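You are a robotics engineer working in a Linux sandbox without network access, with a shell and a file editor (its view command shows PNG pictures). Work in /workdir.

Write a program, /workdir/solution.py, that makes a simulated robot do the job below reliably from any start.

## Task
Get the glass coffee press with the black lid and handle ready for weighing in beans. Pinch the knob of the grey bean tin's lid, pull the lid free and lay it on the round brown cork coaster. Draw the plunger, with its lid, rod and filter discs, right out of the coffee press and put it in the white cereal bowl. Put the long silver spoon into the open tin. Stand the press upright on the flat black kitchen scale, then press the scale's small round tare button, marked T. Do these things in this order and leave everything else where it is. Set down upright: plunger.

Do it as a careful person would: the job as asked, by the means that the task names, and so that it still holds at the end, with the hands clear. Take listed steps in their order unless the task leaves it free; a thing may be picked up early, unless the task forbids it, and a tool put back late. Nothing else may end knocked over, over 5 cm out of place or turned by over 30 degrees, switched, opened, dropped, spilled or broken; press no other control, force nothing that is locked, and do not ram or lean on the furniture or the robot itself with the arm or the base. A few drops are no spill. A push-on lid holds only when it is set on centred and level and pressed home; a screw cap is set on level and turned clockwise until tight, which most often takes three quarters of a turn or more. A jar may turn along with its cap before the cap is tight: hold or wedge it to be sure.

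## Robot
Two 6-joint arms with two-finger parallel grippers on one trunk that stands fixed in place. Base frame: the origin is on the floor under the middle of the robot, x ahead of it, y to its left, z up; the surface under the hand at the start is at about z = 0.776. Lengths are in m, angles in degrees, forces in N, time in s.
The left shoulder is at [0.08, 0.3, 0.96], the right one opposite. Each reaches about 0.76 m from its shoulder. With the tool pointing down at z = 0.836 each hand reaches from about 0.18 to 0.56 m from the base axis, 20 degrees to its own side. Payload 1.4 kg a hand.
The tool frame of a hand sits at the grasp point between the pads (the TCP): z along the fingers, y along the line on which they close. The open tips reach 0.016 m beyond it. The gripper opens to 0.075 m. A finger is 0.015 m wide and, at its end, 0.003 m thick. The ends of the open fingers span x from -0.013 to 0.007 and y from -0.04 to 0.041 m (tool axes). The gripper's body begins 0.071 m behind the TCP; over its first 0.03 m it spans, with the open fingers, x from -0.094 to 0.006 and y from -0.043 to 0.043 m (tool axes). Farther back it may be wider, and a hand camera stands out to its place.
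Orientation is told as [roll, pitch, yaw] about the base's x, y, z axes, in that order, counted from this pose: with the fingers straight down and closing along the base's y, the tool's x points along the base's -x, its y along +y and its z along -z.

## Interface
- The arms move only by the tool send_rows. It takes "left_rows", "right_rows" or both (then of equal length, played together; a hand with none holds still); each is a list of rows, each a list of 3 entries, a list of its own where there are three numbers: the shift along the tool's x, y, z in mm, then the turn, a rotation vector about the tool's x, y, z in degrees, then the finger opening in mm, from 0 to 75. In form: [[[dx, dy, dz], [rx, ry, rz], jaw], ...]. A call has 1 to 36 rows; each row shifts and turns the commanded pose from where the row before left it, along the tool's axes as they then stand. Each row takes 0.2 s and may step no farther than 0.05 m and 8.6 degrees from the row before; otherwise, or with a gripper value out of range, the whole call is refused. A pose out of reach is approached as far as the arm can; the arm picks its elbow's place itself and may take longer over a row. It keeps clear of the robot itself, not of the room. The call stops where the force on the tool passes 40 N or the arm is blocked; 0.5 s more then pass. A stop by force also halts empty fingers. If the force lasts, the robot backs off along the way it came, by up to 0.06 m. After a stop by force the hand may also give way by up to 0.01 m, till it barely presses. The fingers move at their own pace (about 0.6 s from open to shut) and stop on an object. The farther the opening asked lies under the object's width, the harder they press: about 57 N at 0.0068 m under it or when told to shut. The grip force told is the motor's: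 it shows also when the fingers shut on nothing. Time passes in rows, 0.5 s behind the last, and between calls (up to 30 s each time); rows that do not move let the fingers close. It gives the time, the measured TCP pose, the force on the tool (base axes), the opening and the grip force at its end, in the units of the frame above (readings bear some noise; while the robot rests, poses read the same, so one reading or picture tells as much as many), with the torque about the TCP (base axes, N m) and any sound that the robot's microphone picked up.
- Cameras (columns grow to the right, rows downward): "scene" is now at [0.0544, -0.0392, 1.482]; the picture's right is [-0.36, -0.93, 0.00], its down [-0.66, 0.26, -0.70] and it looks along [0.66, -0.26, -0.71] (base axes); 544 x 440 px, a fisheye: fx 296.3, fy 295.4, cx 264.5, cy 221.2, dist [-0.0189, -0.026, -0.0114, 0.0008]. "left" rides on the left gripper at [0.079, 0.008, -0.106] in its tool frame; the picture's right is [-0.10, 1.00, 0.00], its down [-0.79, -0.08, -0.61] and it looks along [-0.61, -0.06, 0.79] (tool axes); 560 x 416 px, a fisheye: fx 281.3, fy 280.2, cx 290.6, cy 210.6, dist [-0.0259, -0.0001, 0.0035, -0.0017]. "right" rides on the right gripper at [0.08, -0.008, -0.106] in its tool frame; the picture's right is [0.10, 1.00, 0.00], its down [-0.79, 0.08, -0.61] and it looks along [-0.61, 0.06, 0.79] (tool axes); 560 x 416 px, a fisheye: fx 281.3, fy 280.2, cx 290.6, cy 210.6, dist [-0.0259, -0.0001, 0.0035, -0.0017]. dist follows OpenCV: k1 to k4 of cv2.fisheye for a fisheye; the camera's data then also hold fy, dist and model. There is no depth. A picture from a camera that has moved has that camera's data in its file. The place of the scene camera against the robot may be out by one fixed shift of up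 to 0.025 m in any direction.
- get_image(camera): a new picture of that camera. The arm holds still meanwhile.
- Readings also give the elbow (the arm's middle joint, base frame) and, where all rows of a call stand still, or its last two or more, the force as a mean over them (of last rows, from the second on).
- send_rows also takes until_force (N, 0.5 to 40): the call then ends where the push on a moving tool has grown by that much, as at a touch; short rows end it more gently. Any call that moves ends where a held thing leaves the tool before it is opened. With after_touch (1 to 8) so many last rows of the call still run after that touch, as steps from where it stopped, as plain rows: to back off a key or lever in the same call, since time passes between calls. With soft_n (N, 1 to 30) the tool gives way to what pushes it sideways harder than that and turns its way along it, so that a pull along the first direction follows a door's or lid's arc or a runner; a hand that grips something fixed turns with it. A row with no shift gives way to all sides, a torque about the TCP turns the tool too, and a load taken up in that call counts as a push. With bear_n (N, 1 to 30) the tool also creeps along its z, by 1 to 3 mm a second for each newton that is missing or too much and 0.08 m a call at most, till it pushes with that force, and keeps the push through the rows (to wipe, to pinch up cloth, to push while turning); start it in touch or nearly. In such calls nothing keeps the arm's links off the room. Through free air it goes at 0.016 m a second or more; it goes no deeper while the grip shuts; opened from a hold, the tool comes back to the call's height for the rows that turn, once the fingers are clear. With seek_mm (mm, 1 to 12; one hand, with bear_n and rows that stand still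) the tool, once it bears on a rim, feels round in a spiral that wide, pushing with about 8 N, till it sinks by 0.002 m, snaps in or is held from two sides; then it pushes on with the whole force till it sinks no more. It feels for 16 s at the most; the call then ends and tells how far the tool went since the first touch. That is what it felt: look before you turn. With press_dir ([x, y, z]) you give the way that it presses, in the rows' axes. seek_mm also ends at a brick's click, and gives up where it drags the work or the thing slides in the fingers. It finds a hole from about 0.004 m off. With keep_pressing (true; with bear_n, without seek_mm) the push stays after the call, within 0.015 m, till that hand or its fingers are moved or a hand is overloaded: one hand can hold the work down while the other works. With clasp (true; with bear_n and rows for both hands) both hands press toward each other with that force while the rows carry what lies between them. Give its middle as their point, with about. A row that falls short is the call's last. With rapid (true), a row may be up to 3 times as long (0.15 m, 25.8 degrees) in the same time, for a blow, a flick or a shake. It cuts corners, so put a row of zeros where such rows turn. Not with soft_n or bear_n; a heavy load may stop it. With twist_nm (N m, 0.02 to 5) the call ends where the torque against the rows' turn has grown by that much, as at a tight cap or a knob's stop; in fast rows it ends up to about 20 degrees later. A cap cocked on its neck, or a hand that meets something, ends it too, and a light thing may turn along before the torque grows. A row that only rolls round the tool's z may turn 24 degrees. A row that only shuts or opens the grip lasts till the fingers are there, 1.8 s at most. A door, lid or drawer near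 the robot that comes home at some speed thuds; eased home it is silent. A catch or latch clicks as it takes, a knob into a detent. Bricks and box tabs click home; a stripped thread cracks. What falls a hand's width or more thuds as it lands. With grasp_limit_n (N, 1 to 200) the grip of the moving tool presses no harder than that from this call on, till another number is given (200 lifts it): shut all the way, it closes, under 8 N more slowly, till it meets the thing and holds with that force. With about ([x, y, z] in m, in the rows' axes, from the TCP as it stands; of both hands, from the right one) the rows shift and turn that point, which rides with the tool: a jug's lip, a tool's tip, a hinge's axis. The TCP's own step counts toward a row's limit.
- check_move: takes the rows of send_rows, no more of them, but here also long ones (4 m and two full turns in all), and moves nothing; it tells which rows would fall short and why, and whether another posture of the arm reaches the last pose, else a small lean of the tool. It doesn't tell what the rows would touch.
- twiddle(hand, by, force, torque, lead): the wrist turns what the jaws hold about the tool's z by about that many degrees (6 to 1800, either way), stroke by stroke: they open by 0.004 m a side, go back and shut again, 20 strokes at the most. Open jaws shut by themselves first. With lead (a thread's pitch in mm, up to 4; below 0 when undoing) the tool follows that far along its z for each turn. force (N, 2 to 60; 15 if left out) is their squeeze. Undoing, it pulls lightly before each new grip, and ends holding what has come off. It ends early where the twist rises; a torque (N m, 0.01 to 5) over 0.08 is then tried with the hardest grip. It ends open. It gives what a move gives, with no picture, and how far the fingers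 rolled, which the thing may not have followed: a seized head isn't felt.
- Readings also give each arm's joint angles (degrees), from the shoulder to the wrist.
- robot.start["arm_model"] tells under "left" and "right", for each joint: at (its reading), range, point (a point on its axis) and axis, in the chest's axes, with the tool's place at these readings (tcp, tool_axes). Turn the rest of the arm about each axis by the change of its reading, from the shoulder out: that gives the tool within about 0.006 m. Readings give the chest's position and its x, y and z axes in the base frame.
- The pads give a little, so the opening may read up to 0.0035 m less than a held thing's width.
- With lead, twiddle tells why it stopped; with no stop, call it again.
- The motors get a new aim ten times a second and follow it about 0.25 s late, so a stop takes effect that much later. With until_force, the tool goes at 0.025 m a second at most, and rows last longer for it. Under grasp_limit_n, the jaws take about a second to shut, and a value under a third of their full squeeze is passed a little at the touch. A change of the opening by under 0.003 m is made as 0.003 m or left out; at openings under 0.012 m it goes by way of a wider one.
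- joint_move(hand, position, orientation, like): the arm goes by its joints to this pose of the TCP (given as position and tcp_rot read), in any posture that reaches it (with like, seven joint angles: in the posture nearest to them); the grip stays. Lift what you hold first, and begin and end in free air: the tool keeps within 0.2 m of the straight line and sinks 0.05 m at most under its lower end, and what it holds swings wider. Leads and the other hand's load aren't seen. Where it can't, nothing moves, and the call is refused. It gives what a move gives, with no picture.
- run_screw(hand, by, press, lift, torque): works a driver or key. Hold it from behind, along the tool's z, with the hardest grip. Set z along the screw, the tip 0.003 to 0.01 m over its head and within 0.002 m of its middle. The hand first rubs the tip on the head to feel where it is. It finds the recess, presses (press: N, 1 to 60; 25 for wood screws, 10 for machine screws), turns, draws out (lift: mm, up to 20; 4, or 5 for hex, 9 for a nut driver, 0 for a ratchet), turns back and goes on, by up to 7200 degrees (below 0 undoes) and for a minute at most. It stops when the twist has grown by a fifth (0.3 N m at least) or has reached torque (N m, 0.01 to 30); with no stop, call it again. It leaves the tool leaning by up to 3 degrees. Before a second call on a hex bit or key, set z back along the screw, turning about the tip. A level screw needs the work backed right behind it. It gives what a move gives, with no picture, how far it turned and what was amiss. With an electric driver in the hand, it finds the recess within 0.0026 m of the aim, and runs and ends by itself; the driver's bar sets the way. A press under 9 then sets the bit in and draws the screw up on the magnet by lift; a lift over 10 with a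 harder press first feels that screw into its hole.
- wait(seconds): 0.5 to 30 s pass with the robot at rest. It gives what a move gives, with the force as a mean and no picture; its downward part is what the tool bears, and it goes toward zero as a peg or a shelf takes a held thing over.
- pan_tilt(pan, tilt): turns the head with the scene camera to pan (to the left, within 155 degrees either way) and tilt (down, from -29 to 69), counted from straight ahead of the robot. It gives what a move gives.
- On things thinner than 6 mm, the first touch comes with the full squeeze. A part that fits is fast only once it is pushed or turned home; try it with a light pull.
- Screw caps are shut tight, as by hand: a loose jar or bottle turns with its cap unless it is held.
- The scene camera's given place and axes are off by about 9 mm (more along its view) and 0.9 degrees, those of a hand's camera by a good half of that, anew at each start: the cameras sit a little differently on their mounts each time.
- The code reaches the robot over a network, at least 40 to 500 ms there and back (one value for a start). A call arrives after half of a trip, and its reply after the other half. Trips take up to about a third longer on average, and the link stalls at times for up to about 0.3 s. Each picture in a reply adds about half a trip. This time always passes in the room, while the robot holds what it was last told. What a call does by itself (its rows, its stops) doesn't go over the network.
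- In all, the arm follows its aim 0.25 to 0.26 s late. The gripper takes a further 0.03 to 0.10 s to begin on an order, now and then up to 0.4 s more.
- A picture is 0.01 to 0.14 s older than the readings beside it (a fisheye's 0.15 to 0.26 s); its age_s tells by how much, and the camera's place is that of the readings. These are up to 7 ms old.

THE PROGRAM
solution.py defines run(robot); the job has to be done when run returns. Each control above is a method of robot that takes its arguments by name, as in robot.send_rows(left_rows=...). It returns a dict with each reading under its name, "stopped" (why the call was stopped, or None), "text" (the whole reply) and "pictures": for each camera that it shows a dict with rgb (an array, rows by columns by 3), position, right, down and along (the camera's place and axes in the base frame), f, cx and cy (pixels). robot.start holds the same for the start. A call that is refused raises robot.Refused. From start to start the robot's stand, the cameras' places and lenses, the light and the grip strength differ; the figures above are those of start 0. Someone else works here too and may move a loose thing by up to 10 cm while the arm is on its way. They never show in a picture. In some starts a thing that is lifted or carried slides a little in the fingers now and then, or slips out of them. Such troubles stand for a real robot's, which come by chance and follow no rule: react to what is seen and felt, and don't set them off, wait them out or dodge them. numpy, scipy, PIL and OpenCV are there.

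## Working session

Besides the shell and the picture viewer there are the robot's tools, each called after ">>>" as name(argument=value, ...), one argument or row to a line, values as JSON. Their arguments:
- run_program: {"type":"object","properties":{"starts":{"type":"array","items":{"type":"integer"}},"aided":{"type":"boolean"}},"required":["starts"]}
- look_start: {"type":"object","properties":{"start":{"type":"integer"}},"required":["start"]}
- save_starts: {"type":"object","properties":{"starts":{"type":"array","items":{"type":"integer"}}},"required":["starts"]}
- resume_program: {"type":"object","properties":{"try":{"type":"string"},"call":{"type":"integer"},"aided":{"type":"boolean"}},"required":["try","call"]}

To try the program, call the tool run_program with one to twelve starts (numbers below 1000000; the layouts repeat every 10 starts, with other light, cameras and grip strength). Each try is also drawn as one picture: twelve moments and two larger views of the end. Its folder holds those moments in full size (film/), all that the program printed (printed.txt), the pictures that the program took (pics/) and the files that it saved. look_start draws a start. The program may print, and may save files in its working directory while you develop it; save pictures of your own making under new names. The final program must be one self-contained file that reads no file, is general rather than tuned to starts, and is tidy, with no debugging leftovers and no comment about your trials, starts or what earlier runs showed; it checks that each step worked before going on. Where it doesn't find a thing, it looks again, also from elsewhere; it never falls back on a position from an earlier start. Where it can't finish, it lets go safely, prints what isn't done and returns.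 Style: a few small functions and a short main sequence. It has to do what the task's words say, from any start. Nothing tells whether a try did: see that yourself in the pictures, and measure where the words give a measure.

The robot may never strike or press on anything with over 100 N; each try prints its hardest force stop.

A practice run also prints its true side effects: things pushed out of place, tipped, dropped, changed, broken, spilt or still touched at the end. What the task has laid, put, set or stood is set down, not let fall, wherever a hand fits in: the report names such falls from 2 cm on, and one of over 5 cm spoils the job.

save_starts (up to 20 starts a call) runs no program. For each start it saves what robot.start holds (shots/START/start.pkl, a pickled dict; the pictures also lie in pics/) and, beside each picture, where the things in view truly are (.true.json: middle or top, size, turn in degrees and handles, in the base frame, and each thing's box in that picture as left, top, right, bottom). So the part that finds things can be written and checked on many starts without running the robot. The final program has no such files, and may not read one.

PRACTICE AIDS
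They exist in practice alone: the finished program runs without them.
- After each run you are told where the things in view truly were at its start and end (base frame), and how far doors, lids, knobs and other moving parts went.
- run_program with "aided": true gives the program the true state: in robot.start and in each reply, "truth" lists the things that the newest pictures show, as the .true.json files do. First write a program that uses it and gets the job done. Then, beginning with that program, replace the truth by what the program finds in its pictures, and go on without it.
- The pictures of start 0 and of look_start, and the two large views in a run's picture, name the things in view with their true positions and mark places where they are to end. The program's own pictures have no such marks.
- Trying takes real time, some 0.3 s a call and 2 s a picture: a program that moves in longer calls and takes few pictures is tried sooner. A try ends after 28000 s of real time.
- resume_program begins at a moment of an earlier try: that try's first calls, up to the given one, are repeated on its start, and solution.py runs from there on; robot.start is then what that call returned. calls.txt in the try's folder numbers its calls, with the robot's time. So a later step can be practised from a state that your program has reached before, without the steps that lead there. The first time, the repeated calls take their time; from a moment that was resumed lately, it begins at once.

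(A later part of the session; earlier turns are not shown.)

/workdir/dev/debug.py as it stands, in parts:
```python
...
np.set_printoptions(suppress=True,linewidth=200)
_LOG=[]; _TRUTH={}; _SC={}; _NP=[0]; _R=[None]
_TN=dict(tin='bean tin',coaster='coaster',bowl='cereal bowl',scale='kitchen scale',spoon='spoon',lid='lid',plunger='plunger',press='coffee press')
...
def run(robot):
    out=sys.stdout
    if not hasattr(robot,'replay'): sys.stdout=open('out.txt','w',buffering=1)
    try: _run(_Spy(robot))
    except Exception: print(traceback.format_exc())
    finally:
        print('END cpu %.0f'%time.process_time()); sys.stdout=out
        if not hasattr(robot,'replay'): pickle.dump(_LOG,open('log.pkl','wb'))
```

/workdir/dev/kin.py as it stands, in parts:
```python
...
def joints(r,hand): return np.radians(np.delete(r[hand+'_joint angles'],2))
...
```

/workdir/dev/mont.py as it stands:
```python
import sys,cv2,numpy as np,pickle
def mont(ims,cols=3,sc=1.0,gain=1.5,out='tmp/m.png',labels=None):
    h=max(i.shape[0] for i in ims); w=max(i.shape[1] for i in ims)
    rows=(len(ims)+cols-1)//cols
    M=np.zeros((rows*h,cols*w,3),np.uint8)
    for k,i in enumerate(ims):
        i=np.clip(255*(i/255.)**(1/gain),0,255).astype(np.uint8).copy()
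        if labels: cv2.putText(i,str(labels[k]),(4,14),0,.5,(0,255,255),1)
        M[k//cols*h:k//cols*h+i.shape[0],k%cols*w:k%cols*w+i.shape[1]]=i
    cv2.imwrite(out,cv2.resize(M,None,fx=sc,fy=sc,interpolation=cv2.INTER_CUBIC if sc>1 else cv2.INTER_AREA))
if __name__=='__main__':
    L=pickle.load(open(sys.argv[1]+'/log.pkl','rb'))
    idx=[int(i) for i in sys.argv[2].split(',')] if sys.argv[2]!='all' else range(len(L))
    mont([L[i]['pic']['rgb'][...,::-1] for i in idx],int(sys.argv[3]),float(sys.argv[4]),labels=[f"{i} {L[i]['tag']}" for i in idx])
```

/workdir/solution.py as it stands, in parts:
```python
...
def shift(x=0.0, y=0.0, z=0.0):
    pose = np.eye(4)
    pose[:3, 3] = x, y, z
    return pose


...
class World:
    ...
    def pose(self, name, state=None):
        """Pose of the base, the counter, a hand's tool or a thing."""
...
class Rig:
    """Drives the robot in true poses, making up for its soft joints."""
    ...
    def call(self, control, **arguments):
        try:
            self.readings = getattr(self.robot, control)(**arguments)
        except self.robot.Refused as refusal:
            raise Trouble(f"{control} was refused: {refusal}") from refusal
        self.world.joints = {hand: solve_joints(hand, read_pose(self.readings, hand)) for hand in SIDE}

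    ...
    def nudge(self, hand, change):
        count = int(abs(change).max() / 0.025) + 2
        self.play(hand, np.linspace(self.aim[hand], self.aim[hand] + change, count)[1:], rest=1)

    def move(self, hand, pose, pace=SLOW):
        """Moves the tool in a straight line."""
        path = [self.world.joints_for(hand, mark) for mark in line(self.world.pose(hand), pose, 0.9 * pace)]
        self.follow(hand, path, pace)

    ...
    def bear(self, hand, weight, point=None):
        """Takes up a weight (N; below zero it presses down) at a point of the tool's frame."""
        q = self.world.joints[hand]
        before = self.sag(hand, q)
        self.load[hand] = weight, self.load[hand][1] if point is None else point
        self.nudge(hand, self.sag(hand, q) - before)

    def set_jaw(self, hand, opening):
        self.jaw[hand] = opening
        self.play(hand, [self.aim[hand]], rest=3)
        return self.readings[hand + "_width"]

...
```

```bash
cd /workdir && sed -i "s/not hasattr(robot,'replay')/not _REPLAY/; s/^_LOG=\[\];/_REPLAY=False; _LOG=[];/" dev/debug.py && ls runs/012_start5/pics runs/012_start5/film | tr '\n' ' ' && head -60 runs/012_start5/printed.txt | cut -c1-220; python3 - <<'EOF'
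import sys,glob,cv2
sys.path.insert(0,'dev')
from mont import mont
f=sorted(glob.glob('runs/012_start5/pics/*.png'))
g=sorted(glob.glob('runs/012_start5/film/*.png'))
mont([cv2.imread(x) for x in f[-6:-2]+g[-3:-1]],3,1.1,labels=[x[-14:] for x in f[-6:-2]+g[-3:-1]])
EOF
```

```text
runs/012_start5/film: 00_0s.png 01_12s.png 02_21s.png 03_33s.png 04_41s.png 05_55s.png 06_70s.png 07_81s.png 08_88s.png 09_100s.png 10_102s.png 11_104s.png  runs/012_start5/pics: 000_left.json 000_left.png 000_right.json 000_right.png 000_scene.json 000_scene.png 010_scene.json 010_scene.png 015_right.json 015_right.png 018_right.json 018_right.png 025_right.json 025_right.png 028_right.json 028_right.png 029_scene.json 029_scene.png 037_right.json 037_right.png 042_scene.json 042_scene.png 046_right.json 046_right.png 049_right.json 049_right.png 056_right.json 056_right.png 059_right.json 059_right.png 060_scene.json 060_scene.png 069_right.json 069_right.png 074_scene.json 074_scene.png 076_scene.json 076_scene.png 078_scene.json 078_scene.png     . move 1 l 2.2 err [0 0 6] 0.1 lag [ 0.1  1.  -1.6  1.1  0.1 -0.2] Fz -3.2 w 0.0751 q [ 0 15 72 81 89  0]
    . move 2 r 4.1 err [1 1 0] 0.2 lag [ 0.2  0.9 -0.1 -0.3 -0.  -0.1] Fz 1.2 w 0.0751 q [ 0 15 74 80 90  0]
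  look 0 scene  
    search press [(0.62, [0.59, -0.37]), (0.27, [0.56, -0.37]), (0.22, [0.19, 0.08])]
  locate press True press:0.83/160(11,11,-8 y0) plunger:0.99/42(10,11,-7) 
    search scale [(0.79, [0.82, -0.31]), (0.46, [0.65, -0.3]), (0.44, [0.81, -0.34])]
  locate scale True scale:0.81/113(22,7,-6 y0) 
    search tin [(0.58, [0.6, -0.15]), (0.23, [0.85, -0.78]), (0.22, [0.8, -0.72])]
  locate tin True tin:0.68/39(14,11,-5) lid:0.59/134(14,12,-5) 
    search coaster [(0.94, [0.52, -0.03]), (0.17, [0.64, -0.82]), (0.17, [0.71, -0.91])]
  locate coaster True coaster:0.98/95(14,14,-6) 
    search bowl [(0.51, [0.62, -0.56]), (0.4, [0.69, 1.03]), (0.35, [0.64, 0.63])]
  locate bowl True bowl:0.89/67(13,2,-6) 
GRIP lid right z [ 0.55  0.15 -0.82] cpu 9
    . reach 11 r 25.1 err [-2  0 -1] 0.4 lag [-0.  -0.9  1.   0.6  0.1 -0.2] Fz -2.2 w 0.05 q [16 25 73 47 91  1]
  look 1 right right:0.87/112 lid:0.69/135(7,6,-3) plunger:0.83/40(5,3,-2) press:0.82/55(6,4,-3 y0) scale:0.87/103(9,3,-3 y0) tin:0.61/47(7,6,-3) coaster:0.98/66(7,8,-3) 
    . reach 13 r 27.9 err [1 0 3] 0.2 lag [ 0.2 -0.6 -0.2  1.  -0.4 -0. ] Fz 1.7 w 0.05 q [15 36 70 40 91  0]
  look 2 right right:0.83/111 lid:0.68/126(7,6,-3) scale:0.85/120(8,2,-3 y0) tin:0.67/41(8,5,-3) coaster:0.96/64(7,7,-3) 
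    . move 15 r 30.8 err [2 0 3] 0.5 lag [ 0.1 -0.8  0.4  0.3 -0.5 -0.3] Fz 0.4 w 0.05 q [15 43 67 35 91  0]
    . settle 16 r 31.8 err [2 0 2] 0.3 lag [ 0.1 -0.7 -0.1  0.3 -0.6 -0.3] Fz -1.0 w 0.05 q [15 44 67 36 91  0]
    !! 17 {'heard': 'pop'}
    . set_jaw 17 r 33.3 0 lag [ 0.1 -0.6 -0.9  0.4 -0.6 -0.2] Fz 0.7 w 0.02 q [15 44 66 36 91  1]
    !! 18 {'heard': 'snap'}
    . bear 18 r 34.3 0.7 lag [ 0.1 -0.3 -0.6  0.6 -0.4 -0.2] Fz 2.9 w 0.02 q [15 44 66 36 91  1]
    !! 19 {'heard': 'pop'}
    . move 19 r 36.8 err [ 0 -1 -6] 0.4 lag [ 0.2  0.5  1.1 -0.6  0.2 -0. ] Fz -2.8 w 0.02 q [15 44 57 45 91  1]
  look 3 right lid:0.83/109(6,5,-1) scale:0.87/120(8,1,-4 y0) tin:0.71/32(8,5,-4) coaster:0.97/41(7,7,-4) 
    . reach 21 r 40.9 err [0 2 3] 0.7 lag [-0.1 -0.6 -0.4  0.9 -0.   0.1] Fz 1.3 w 0.02 q [30 39 82 24 88 -4]
  look 4 right lid:0.78/109(4,7,-2) tin:0.78/62(7,5,-2) coaster:0.92/55(6,7,-2) 
  look 5 scene lid:0.88/62(4,7,-2) plunger:0.88/44(5,2,-1) scale:0.93/42(7,2,-2 y0) coaster:0.88/37(6,7,-2) bowl:0.85/49(5,-4,-2) 
    . move 24 r 43.1 err [0 0 2] 0.5 lag [-0.1 -0.9  0.5  0.2 -0.2 -0.2] Fz 0.7 w 0.02 q [30 40 85 21 88 -3]
    . settle 24 r 43.1 err [0 0 2] 0.5 lag [-0.1 -0.9  0.5  0.2 -0.2 -0.2] Fz 0.7 w 0.02 q [30 40 85 21 88 -3]
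    . move 25 r 45.0 err [1 1 3] 0.8 lag [ 0.1 -0.9  0.4  0.1  0.   0.3] Fz 0.0 w 0.02 q [30 41 86 18 88 -3]
    . bear 26 r 46.0 0.0 lag [ 0.1 -1.2  0.2 -0.4  0.   0.3] Fz 2.6 w 0.02 q [30 41 86 18 88 -3]
    . set_jaw 28 r 48.9 50 lag [ 0.1 -0.1  0.1 -0.1  0.   0.1] Fz 0.5 w 0.05 q [30 41 86 18 88 -3]
    . move 29 r 51.5 err [-2  0 -3] 0.6 lag [ 0.3  0.9 -0.4 -0.3  0.3  0.1] Fz -0.6 w 0.05 q [30 33 92 21 88 -4]
  released lid(5,6,-2) plunger(5,2,-1) press(5,3,-3 y0) scale(7,2,-2 y0) tin(7,5,-2) coaster(5,7,-2) bowl(5,-4,-2)
  look 6 right right:0.86/112 lid:0.86/126(5,6,-2) tin:0.72/95(7,4,-2) coaster:0.95/39(5,6,-2) 
  look 7 scene lid:0.64/133(5,6,-2) plunger:0.99/42(5,2,-1) press:0.84/158(6,2,-3 y0) scale:0.76/105(8,2,-2 y0) tin:0.69/95(7,4,-2) bowl:0.86/70(6,-4,-2) 
GRIP plunger right z [ 0.    0.91 -0.42] cpu 11
    . reach 37 r 62.3 err [ 1 -1 -2] 0.3 lag [ 0.  -0.3 -0.6  0.7  0.3  0.4] Fz 3.0 w 0.0599 q [-15 -10 120   7  79  -5]
  look 8 right right:0.86/108 plunger:0.90/90(6,2,-1) press:0.81/70(7,2,-3 y0) scale:0.84/53(8,2,-2 y0) tin:0.84/46(7,4,-2) bowl:0.78/33(7,-2,-2) 
    . reach 39 r 64.3 err [-1 -2  1] 0.4 lag [-0.4 -0.6  0.1  1.2 -0.2 -0.3] Fz -1.2 w 0.0599 q [-12   8 111  -2  82  -4]
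  look 9 right right:0.91/108 plunger:0.84/94(6,3,-1) press:0.61/72(6,3,-3 y0) scale:0.77/34(8,2,-2 y0) tin:0.95/28(7,5,-2) 
    . move 41 r 67.1 err [ 0 -1 -2] 0.3 lag [-0.2 -0.5  0.6  0.4 -0.2 -0.2] Fz -0.2 w 0.0599 q [-10  18 104  -6  83  -3]
    . settle 41 r 67.1 err [ 0 -1 -2] 0.3 lag [-0.2 -0.5  0.6  0.4 -0.2 -0.2] Fz -0.2 w 0.0599 q [-10  18 104  -6  83  -3]
    . set_jaw 42 r 68.7 0 lag [-0.2 -0.5  0.6  0.5 -0.2 -0.1] Fz 0.6 w 0.0296 q [-10  18 104  -6  83  -3]
    . bear 43 r 69.7 1.3 lag [-0.1 -0.   0.9  1.5  0.1 -0.1] Fz -2.5 w 0.0296 q [-10  18 104  -6  84  -3]
    . move 44 r 76.2 err [0 0 0] 0.2 lag [ 0.  -0.2  0.8  0.9  0.2  0. ] Fz -4.7 w 0.03 q [-10  20  59  37  83  -3]
  look 10 right plunger:0.87/114(1,3,-1) 
    . reach 46 r 81.4 err [-2 -2  4] 0.7 lag [ 0.1 -0.4 -0.3  2.2 -0.   0.1] Fz 0.2 w 0.03 q [-27  34  65  16  86  -2]
  look 11 right plunger:0.84/114(3,2,0) 
  look 12 scene lid:0.66/133(5,7,-2) plunger:0.98/39(2,2,0) press:0.84/201(6,3,-3 y0) scale:0.77/105(8,2,-2 y0) tin:0.69/95(7,5,-2) bowl:0.63/67(6,-1,-2) 
    . move 49 r 85.0 err [-1  1  2] 0.4 lag [-0.1 -0.5  0.3  2.   0.3  0. ] Fz 0.6 w 0.03 q [-26  35  79   2  85  -3]
    . settle 49 r 85.0 err [-1  1  2] 0.4 lag [-0.1 -0.5  0.3  2.   0.3  0. ] Fz 0.6 w 0.03 q [-26  35  79   2  85  -3]
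    . move 50 r 86.6 err [-1  0 11] 1.1 lag [-0.1 -1.1  0.   1.8 -0.1 -0.1] Fz 2.6 w 0.03 q [-27  35  81  -1  85  -2]
    . bear 51 r 87.8 0.0 lag [-0.1 -1.7 -0.3  0.3 -0.2 -0.1] Fz 4.9 w 0.03 q [-27  35  81  -2  85  -2]
    . set_jaw 53 r 91.3 60 lag [ 0.  -0.1  0.1  0.1  0.   0. ] Fz -0.1 w 0.0599 q [-26  35  81  -1  85  -2]
    . move 54 r 93.9 err [ 0  0 -3] 0.4 lag [ 0.2  0.8 -0.4  0.6  0.3  0.1] Fz -0.5 w 0.0599 q [-27  25  93  -3  84  -2]
  released lid(5,7,-2) plunger(118,91,67 t0/87) press(6,3,-3 y0) scale(8,2,-2 y0) tin(7,5,-2) coaster(5,7,-2) bowl(6,-1,-2)
```

View /workdir/tmp/m.png

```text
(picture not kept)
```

```bash
cd /workdir && sed -n 46,55p runs/012_start5/calls.txt && cat > dev/e8.py <<'EOF'
import sys
def run(robot):
    sys.stdout=open('out.txt','w',buffering=1); np.set_printoptions(suppress=True)
    rig=Rig(robot); h='right'; rig.jaw[h]=0; w=rig.world
    rig.load[h]=1.3,np.zeros(3); rig.aim[h]=w.joints[h]-np.radians([-0.1,-0.5,0.3,2.,0.3,0.])
    robot.get_image(camera='scene')
    def sh(tag):
        r=rig.readings; T={t['name']:t for t in r['truth']}; p=T['plunger']; b=np.array(T['cereal bowl']['centre'])-[0,0,.034]
        k=np.array(p['handles'][0]); c=np.array(p['centre']); foot=k+(c-k)*193/93
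        print(tag,r['time_s'],'knob',np.round((k-b)*1000),'foot',np.round((foot-b)*1000),'low',round((p['foot_top_z'][0]-b[2])*1000),'tilt',p['tilt'],'tcp',np.round((np.array(r['right_position'])-b)*1000,1),r['right_force'],r['right_width'],r.get('heard',''))
    rig.call('wait',seconds=.5); sh('above')
    g=w.pose(h)
    for z in (-.005,-.01,-.017): rig.move(h,shift(z=z)@g); sh('down')
    rig.bear(h,0); sh('bear')
    rig.nudge(h,w.joints[h]-rig.aim[h]); sh('relax')
    for j in (28,32,36,40,46,60):
        rig.set_jaw(h,j); sh('jaw'); rig.call('wait',seconds=1); sh('wait')
EOF
cat src/p[1-5]*.py dev/e8.py > solution.py
```

```text
46 81.4 s send_rows
47 81.5 s get_image
48 81.7 s get_image
49 85.0 s send_rows
50 86.6 s send_rows
51 87.8 s send_rows
52 88.9 s send_rows
53 91.3 s send_rows
54 93.9 s send_rows
55 93.9 s get_image
```

>>> resume_program(
  try="012_start5",
  call=49,
  aided=true,
)

```text
start 5: the program ran to its end; ended at 110 s after 19 calls; force stops 0; side effects: none; picture: runs/013_start5/film.png
truly, at the start (base frame, m): bean tin middle [0.591, -0.162, 0.827], turned -91.0 degrees; plunger middle [0.586, -0.382, 0.905], turned -91.0 degrees; cereal bowl middle [0.612, -0.563, 0.816], turned -91.0 degrees; spoon middle [0.674, -0.034, 0.791], turned -91.0 degrees; coffee press middle [0.585, -0.409, 0.869], turned -91.0 degrees; kitchen scale pan top [0.825, -0.317, 0.8], turned -91.0 degrees; lid middle [0.591, -0.162, 0.88], turned -91.0 degrees; coaster middle [0.508, -0.04, 0.785], turned -91.0 degrees; clear plastic bag middle [0.702, 0.365, 0.783], its own corners [[0.558, 0.511, 0.784], [0.591, 0.188, 0.783], [0.847, 0.214, 0.785], [0.815, 0.537, 0.784]], 100% lying open; kitchen scale middle [0.807, -0.317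, 0.791], turned -91.0 degrees; saucer middle [0.64, 0.632, 0.793], turned -11.0 degrees
truly, at the end (base frame, m): bean tin middle [0.591, -0.162, 0.827], turned -91.0 degrees; plunger middle [0.612, -0.564, 0.899], turned -109.0 degrees; cereal bowl middle [0.611, -0.564, 0.816], turned -89.0 degrees; spoon middle [0.674, -0.034, 0.791], turned -91.0 degrees; coffee press middle [0.585, -0.409, 0.869], turned -91.0 degrees; kitchen scale pan top [0.825, -0.317, 0.8], turned -91.0 degrees; kitchen scale tare button middle [0.72, -0.37, 0.801], slid to -0.0 (shut 0.0, open 0.002); kettle switch middle [0.714, -0.717, 0.82], turned to 0.0 degrees (shut 0.0, open 14.0); kettle lid middle [0.824, -0.704, 0.997], turned to -0.0 degrees (shut 0.0, open 82.0); kettle middle [0.813, -0.73, 0.896], turned -111.0 degrees; mug middle [0.606, -0.813, 0.83], turned -151.0 degrees; kettle base middle [0.825, -0.701, 0.794], turned -111.0 degrees; top cutlery unit drawer middle [0.677, -0.708, 0.663], slid to 0.0 (shut 0.0, open 0.437); kitchen scale middle [0.807, -0.317, 0.791], turned -91.0 degrees; kettle base plug middle [1.019, -0.602, 0.952], turned -91.0 degrees; kettle base cord middle [0.979, -0.625, 0.821]
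truly, parts that move: kettle switch turns from 0 (shut) to 14 (open) degrees: 0 at the start, 0 to 0 on the way, 0 at the end; kettle lid turns from 0 (shut) to 82 (open) degrees: -0 at the start, -0 to -0 on the way, -0 at the end; top cutlery unit drawer slides from 0 (shut) to 437 (open) mm: 0 at the start, 0 to 0 on the way, 0 at the end; kitchen scale tare button slides from 0 (shut) to 2 (open) mm: -0 at the start, -0 to -0 on the way, -0 at the end
```

```bash
cd /workdir && cat $(ls -d runs/* | tail -1)/out.txt
```

```text
above 86.2 knob [  0.  -5. 219.] foot [ 2. -5. 28.] low 25 tilt 1 tcp [  5.4   0.5 209.2] [0.8, -0.7, 0.2] 0.03 
down 87.3 knob [ -1.  -4. 214.] foot [ 1. -4. 21.] low 19 tilt 1 tcp [  3.3  -0.9 204. ] [2.6, -0.5, 1.6] 0.03 
down 88.5 knob [  0.  -3. 213.] foot [ 2. -5. 20.] low 18 tilt 1 tcp [  4.8   1.6 202.9] [2.5, -1.3, 2.5] 0.03 
down 89.8 knob [  2.  -3. 213.] foot [ 4. -3. 22.] low 19 tilt 1 tcp [  7.    1.7 202.6] [0.7, -0.7, 2.6] 0.03 
bear 90.8 knob [  2.  -2. 213.] foot [ 4. -2. 20.] low 18 tilt 1 tcp [  7.3   2.7 201.6] [0.0, -0.1, 4.3] 0.03 
relax 91.8 knob [  1.  -1. 209.] foot [-1.  1. 18.] low 15 tilt 0 tcp [  5.    3.4 199.4] [-2.0, 0.0, -1.6] 0.03 
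jaw 93.1 knob [  1.  -1. 209.] foot [-1.  1. 18.] low 15 tilt 0 tcp [  5.3   3.9 199.2] [2.1, -1.0, 0.8] 0.03 
wait 94.7 knob [  1.  -1. 209.] foot [-1.  1. 18.] low 15 tilt 0 tcp [  5.3   3.9 199.2] [2.9, -0.6, 1.6] 0.03 
jaw 96.0 knob [  1.  -1. 209.] foot [ 1.  1. 18.] low 15 tilt 1 tcp [  6.5   2.8 201. ] [-1.5, 0.4, -1.0] 0.0318 
wait 97.6 knob [  1.  -1. 209.] foot [ 1.  1. 18.] low 15 tilt 1 tcp [  6.5   2.8 201.1] [-2.2, 1.0, -1.6] 0.0318 
jaw 99.1 knob [  1.  -1. 209.] foot [ 1.  1. 18.] low 15 tilt 1 tcp [  6.9   3.  201.5] [1.0, -0.9, 0.2] 0.0359 
wait 100.7 knob [  1.  -1. 209.] foot [ 1.  1. 18.] low 15 tilt 1 tcp [  6.9   3.  201.5] [0.2, -0.8, 0.0] 0.0359 
jaw 102.2 knob [  1.  -1. 209.] foot [ 1.  1. 18.] low 15 tilt 1 tcp [  6.6   2.6 201.4] [-1.0, 0.7, -0.3] 0.04 
wait 103.8 knob [  1.  -1. 209.] foot [ 1.  1. 18.] low 15 tilt 1 tcp [  6.6   2.6 201.4] [-0.4, -0.3, -0.2] 0.04 
jaw 105.3 knob [  1.  -1. 209.] foot [ 1.  1. 18.] low 15 tilt 1 tcp [  6.8   3.  201.3] [-2.8, 0.8, -0.8] 0.0459 
wait 106.9 knob [  1.  -1. 209.] foot [ 1.  1. 18.] low 15 tilt 1 tcp [  6.8   3.  201.3] [-3.4, 1.1, -0.6] 0.0459 
jaw 108.4 knob [  1.  -1. 209.] foot [ 1.  1. 18.] low 15 tilt 1 tcp [  6.6   2.6 201.3] [-3.8, 1.8, -0.8] 0.0599 
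wait 110.0 knob [  1.  -1. 209.] foot [ 1.  1. 18.] low 15 tilt 1 tcp [  6.6   2.6 201.3] [-4.2, 2.3, -1.6] 0.0599 
```

```bash
cd /workdir && ls && wc -l src/*.py dev/*.py && cat src/p1_geometry.py
```

```text
dev
pics
runs
shots
solution.py
src
start0
tmp
   171 src/p1_geometry.py
   322 src/p2_vision.py
   105 src/p3_search.py
   109 src/p4_plan.py
   124 src/p5_rig.py
   187 src/p6_job.py
    15 dev/cam.py
    60 dev/debug.py
    29 dev/e1.py
    27 dev/e2.py
    12 dev/e3.py
    24 dev/e4.py
    35 dev/e5.py
     9 dev/e6.py
    50 dev/e7.py
    17 dev/e8.py
    84 dev/kin.py
    12 dev/lay.py
    14 dev/lay2.py
    23 dev/lib.py
    14 dev/mont.py
     6 dev/pics.py
    86 dev/rig0.py
     7 dev/t0.py
    17 dev/t1.py
    42 dev/t2.py
    31 dev/t3.py
    20 dev/t4.py
    27 dev/t5.py
    49 dev/t6.py
    12 dev/t7.py
    32 dev/t8.py
    17 dev/t9.py
    96 dev/vis.py
  1885 total
"""Gets a coffee press ready for weighing in beans.

Things are found by fitting their outlines to the pictures. The same fits calibrate the arms and the
cameras, so all poses below are true poses (4 x 4, base frame, metres) unless called readings.
"""
import itertools
from dataclasses import dataclass

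import cv2
import numpy as np
from scipy.spatial.transform import Rotation

SIDE = {"left": 1, "right": -1}
UP = np.array([0.0, 0.0, 1.0])


class Trouble(Exception):
    """A step did not go as planned."""


# ---------------------------------------------------------------- poses and arm geometry

UPPER_ARM, FOREARM, WRIST, ELBOW_CRANK = 0.264, 0.2522, 0.074, np.radians(13.76)
HAND = np.array([0.044, 0.0, 0.1664])
JOINT_MIN = np.radians([-148, -88, 24, -88, 2, -118])
JOINT_MAX = np.radians([173, 118, 175, 88, 178, 118])


def shift(x=0.0, y=0.0, z=0.0):
    pose = np.eye(4)
    pose[:3, 3] = x, y, z
    return pose


def spin(axis, angle):
    """Turn about the x (0), y (1) or z (2) axis, in radians."""
    pose, i, j = np.eye(4), (axis + 1) % 3, (axis + 2) % 3
    pose[i, i] = pose[j, j] = np.cos(angle)
    pose[j, i] = np.sin(angle)
    pose[i, j] = -pose[j, i]
    return pose


def from_twist(twist):
    pose = shift(*twist[:3])
    pose[:3, :3] = cv2.Rodrigues(np.array(twist[3:], float))[0]
    return pose


def to_twist(pose):
    return np.r_[pose[:3, 3], Rotation.from_matrix(pose[:3, :3]).as_rotvec()]


def inverse(pose):
    return np.linalg.inv(pose)


def apply(pose, points):
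    return np.asarray(points) @ pose[:3, :3].T + pose[:3, 3]


def unit(vectors):
    return vectors / (np.linalg.norm(vectors, axis=-1, keepdims=True) + 1e-12)


def gap(a, b):
    """Distance (m) and angle (degrees) between two poses."""
    cosine = (np.sum(a[:3, :3] * b[:3, :3]) - 1) / 2
    return np.linalg.norm(a[:3, 3] - b[:3, 3]), np.degrees(np.arccos(np.clip(cosine, -1, 1)))


def tilt_of(pose):
    return np.degrees(np.arccos(np.clip(pose[2, 2], -1, 1)))


def pointing(heading, tilt, roll=0.0):
    """Tool orientation: fingers raised by tilt from straight down toward heading, then rolled (degrees)."""
    return spin(2, np.radians(heading)) @ spin(1, np.radians(180 - tilt)) @ spin(2, np.radians(roll))


def line(a, b, step=0.02, turn=6.0):
    """Poses along the straight way from a (left out) to b."""
    distance, angle = gap(a, b)
    count, twist = int(max(distance / step, angle / turn)) + 1, to_twist(inverse(a) @ b)
    return [a @ from_twist(twist * (i + 1) / count) for i in range(count)]


def shoulder(hand):
    return np.array([0.06, 0.3 * SIDE[hand], 0.96])


def bearing(hand, point):
    x, y = point[:2] - shoulder(hand)[:2]
    return np.degrees(np.arctan2(y, x))


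def links(hand, q):
    """Frames of the shoulder, the elbow, the two wrist joints and the tool."""
    side = SIDE[hand]
    upper = shift(*shoulder(hand)) @ spin(2, -side * q[0]) @ shift(0.02) @ spin(1, q[1])
    fore = upper @ shift(z=UPPER_ARM) @ spin(1, q[2] - ELBOW_CRANK)
    pitch = fore @ shift(z=FOREARM) @ spin(1, q[3] + ELBOW_CRANK)
    yaw = pitch @ shift(z=WRIST) @ spin(0, -side * (q[4] - np.pi / 2))
    return upper, fore, pitch, yaw, yaw @ spin(2, -side * q[5]) @ shift(*HAND)


def solve_joints(hand, pose):
    """Joint angles for a tool pose; the elbow comes out straight where it is out of reach."""
    side = SIDE[hand]
    wrist = apply(pose, -HAND) - shoulder(hand)
    heading = np.arctan2(wrist[1], wrist[0])
    axes = spin(2, -heading) @ pose
    yaw, pitch = np.arcsin(np.clip(axes[1, 2], -1, 1)), np.arctan2(axes[0, 2], axes[2, 2]) % (2 * np.pi)
    rest = spin(0, yaw) @ spin(1, -pitch) @ axes
    out, up = np.hypot(*wrist[:2]) - 0.02 - WRIST * np.sin(pitch), wrist[2] - WRIST * np.cos(pitch)
    span = np.hypot(out, up)
    bend = np.arccos(np.clip((span ** 2 - UPPER_ARM ** 2 - FOREARM ** 2) / (2 * UPPER_ARM * FOREARM), -1, 1))
    lean = np.arctan2(out, up) - np.arctan2(FOREARM * np.sin(bend), UPPER_ARM + FOREARM * np.cos(bend))
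    return np.array([-side * heading, lean, bend + ELBOW_CRANK, pitch - lean - bend - ELBOW_CRANK,
                     np.pi / 2 + side * yaw, -side * np.arctan2(rest[1, 0], rest[0, 0])])


# ---------------------------------------------------------------- shapes: lists of (convex points, tone)

DARK, LIGHT, BROWN, GREY, UNSEEN = range(5)


def lathe(profile, x=0.0, y=0.0, widen=1.0):
    """Points of a round solid from (radius, height) pairs, all given in mm."""
    angle = np.linspace(0, 2 * np.pi, 48, endpoint=False)
    rings = [np.c_[x + r * np.cos(angle), y + widen * r * np.sin(angle), np.full(48, z)] for r, z in profile]
    return np.vstack(rings) / 1000


def slab(width, depth, corner, heights, x=0.0, y=0.0):
    ring = [(corner, z) for z in heights]
    return np.vstack([lathe(ring, x + i * (width / 2 - corner), y + j * (depth / 2 - corner))
                      for i in (-1, 1) for j in (-1, 1)])


def tube(path, radius, width):
    angle = np.linspace(-1.4, 1.4, 7)
    balls = [lathe(zip(radius * np.cos(angle), z + radius * np.sin(angle)), x, 0, width / radius)[::3] for x, z in path]
    return [np.vstack(pair) for pair in zip(balls, balls[1:])]


def gripper(opening):
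    tip = [(5.5, 0, 17.7), (5.5, 3.5, 17.7), (-10.3, 0, 10), (6, 0, -10.2), (6, 8.1, -10.2), (-48.7, 2.8, -30), (0, 0, -30)]
    root = [(6, 8.1, -10.2), (0, 0, -10.2), (6, 24, -48), (6, 24, -78), (6, 0, -78), (-48.7, 2.8, -30),
            (-94, 2.8, -52), (-94, 0, -78), (-94, 20, -78)]
    fingers = [(np.array(part) / 1000 + [0, opening / 2, 0]) * [1, side, 1] for side in (-1, 1) for part in (tip, root)]
    return [(part, DARK) for part in fingers + [slab(100, 96, 1, [-60, -150], x=-44)]]


# The lid and the plunger have their origin in the knob, all other things in the middle of their foot.
SHAPES = {
    "coaster": [(lathe([(50, 0), (50, 6)]), BROWN)],
    "tin": [(lathe([(45.5, 0), (45.5, 90)]), GREY)],
    "lid": [(lathe([(6, -5), (10.6, -2), (10.6, 2.6), (8, 4.5)]), BROWN), (lathe([(5, -13), (5, -5)]), BROWN),
            (lathe([(48, -38.5), (48, -23.5), (42, -17.5), (5, -13)]), GREY)],
    "plunger": [(lathe([(5, -11), (14.3, -5.7), (15.3, 6), (10, 9.5)]), DARK),
                (lathe([(48.6, -42.3), (48.6, -31), (42, -27), (3, -25)]), DARK), (lathe([(43.5, -58), (43.5, -42)]), DARK),
                (lathe([(2, -180), (2, -120), (2, -58)]), UNSEEN), (lathe([(43, -193), (43, -180)]), UNSEEN)],
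    "press": [(lathe([(46, 0), (49, 4), (49, 48.2)]), DARK), (lathe([(48.8, 127.2), (48.8, 148.7)]), DARK),
              *((part, DARK) for part in tube([(50, 141.4), (81, 141.4), (92, 136.4), (97, 125.4),
                                               (97, 58.7), (92, 47.7), (81, 42.7), (50, 42.7)], 6.8, 10.1)),
              (lathe([(47, 48), (47, 90), (47, 173)]), UNSEEN)],
    "bowl": [(lathe([(28.5, 0), (46.2, 12), (61.3, 28), (71.2, 48), (74.9, 66), (73.9, 68)]), LIGHT)],
    "scale": [(slab(62.6, 25.7, 0.1, [18], y=-85), LIGHT), (slab(170, 220, 20.5, [2.4, 18]), DARK)],
    "spoon": [(lathe([(12, 0), (30, 12)], x=64, widen=0.65), GREY), (slab(128, 12, 5, [0, 16], x=-30), GREY)],
}
```

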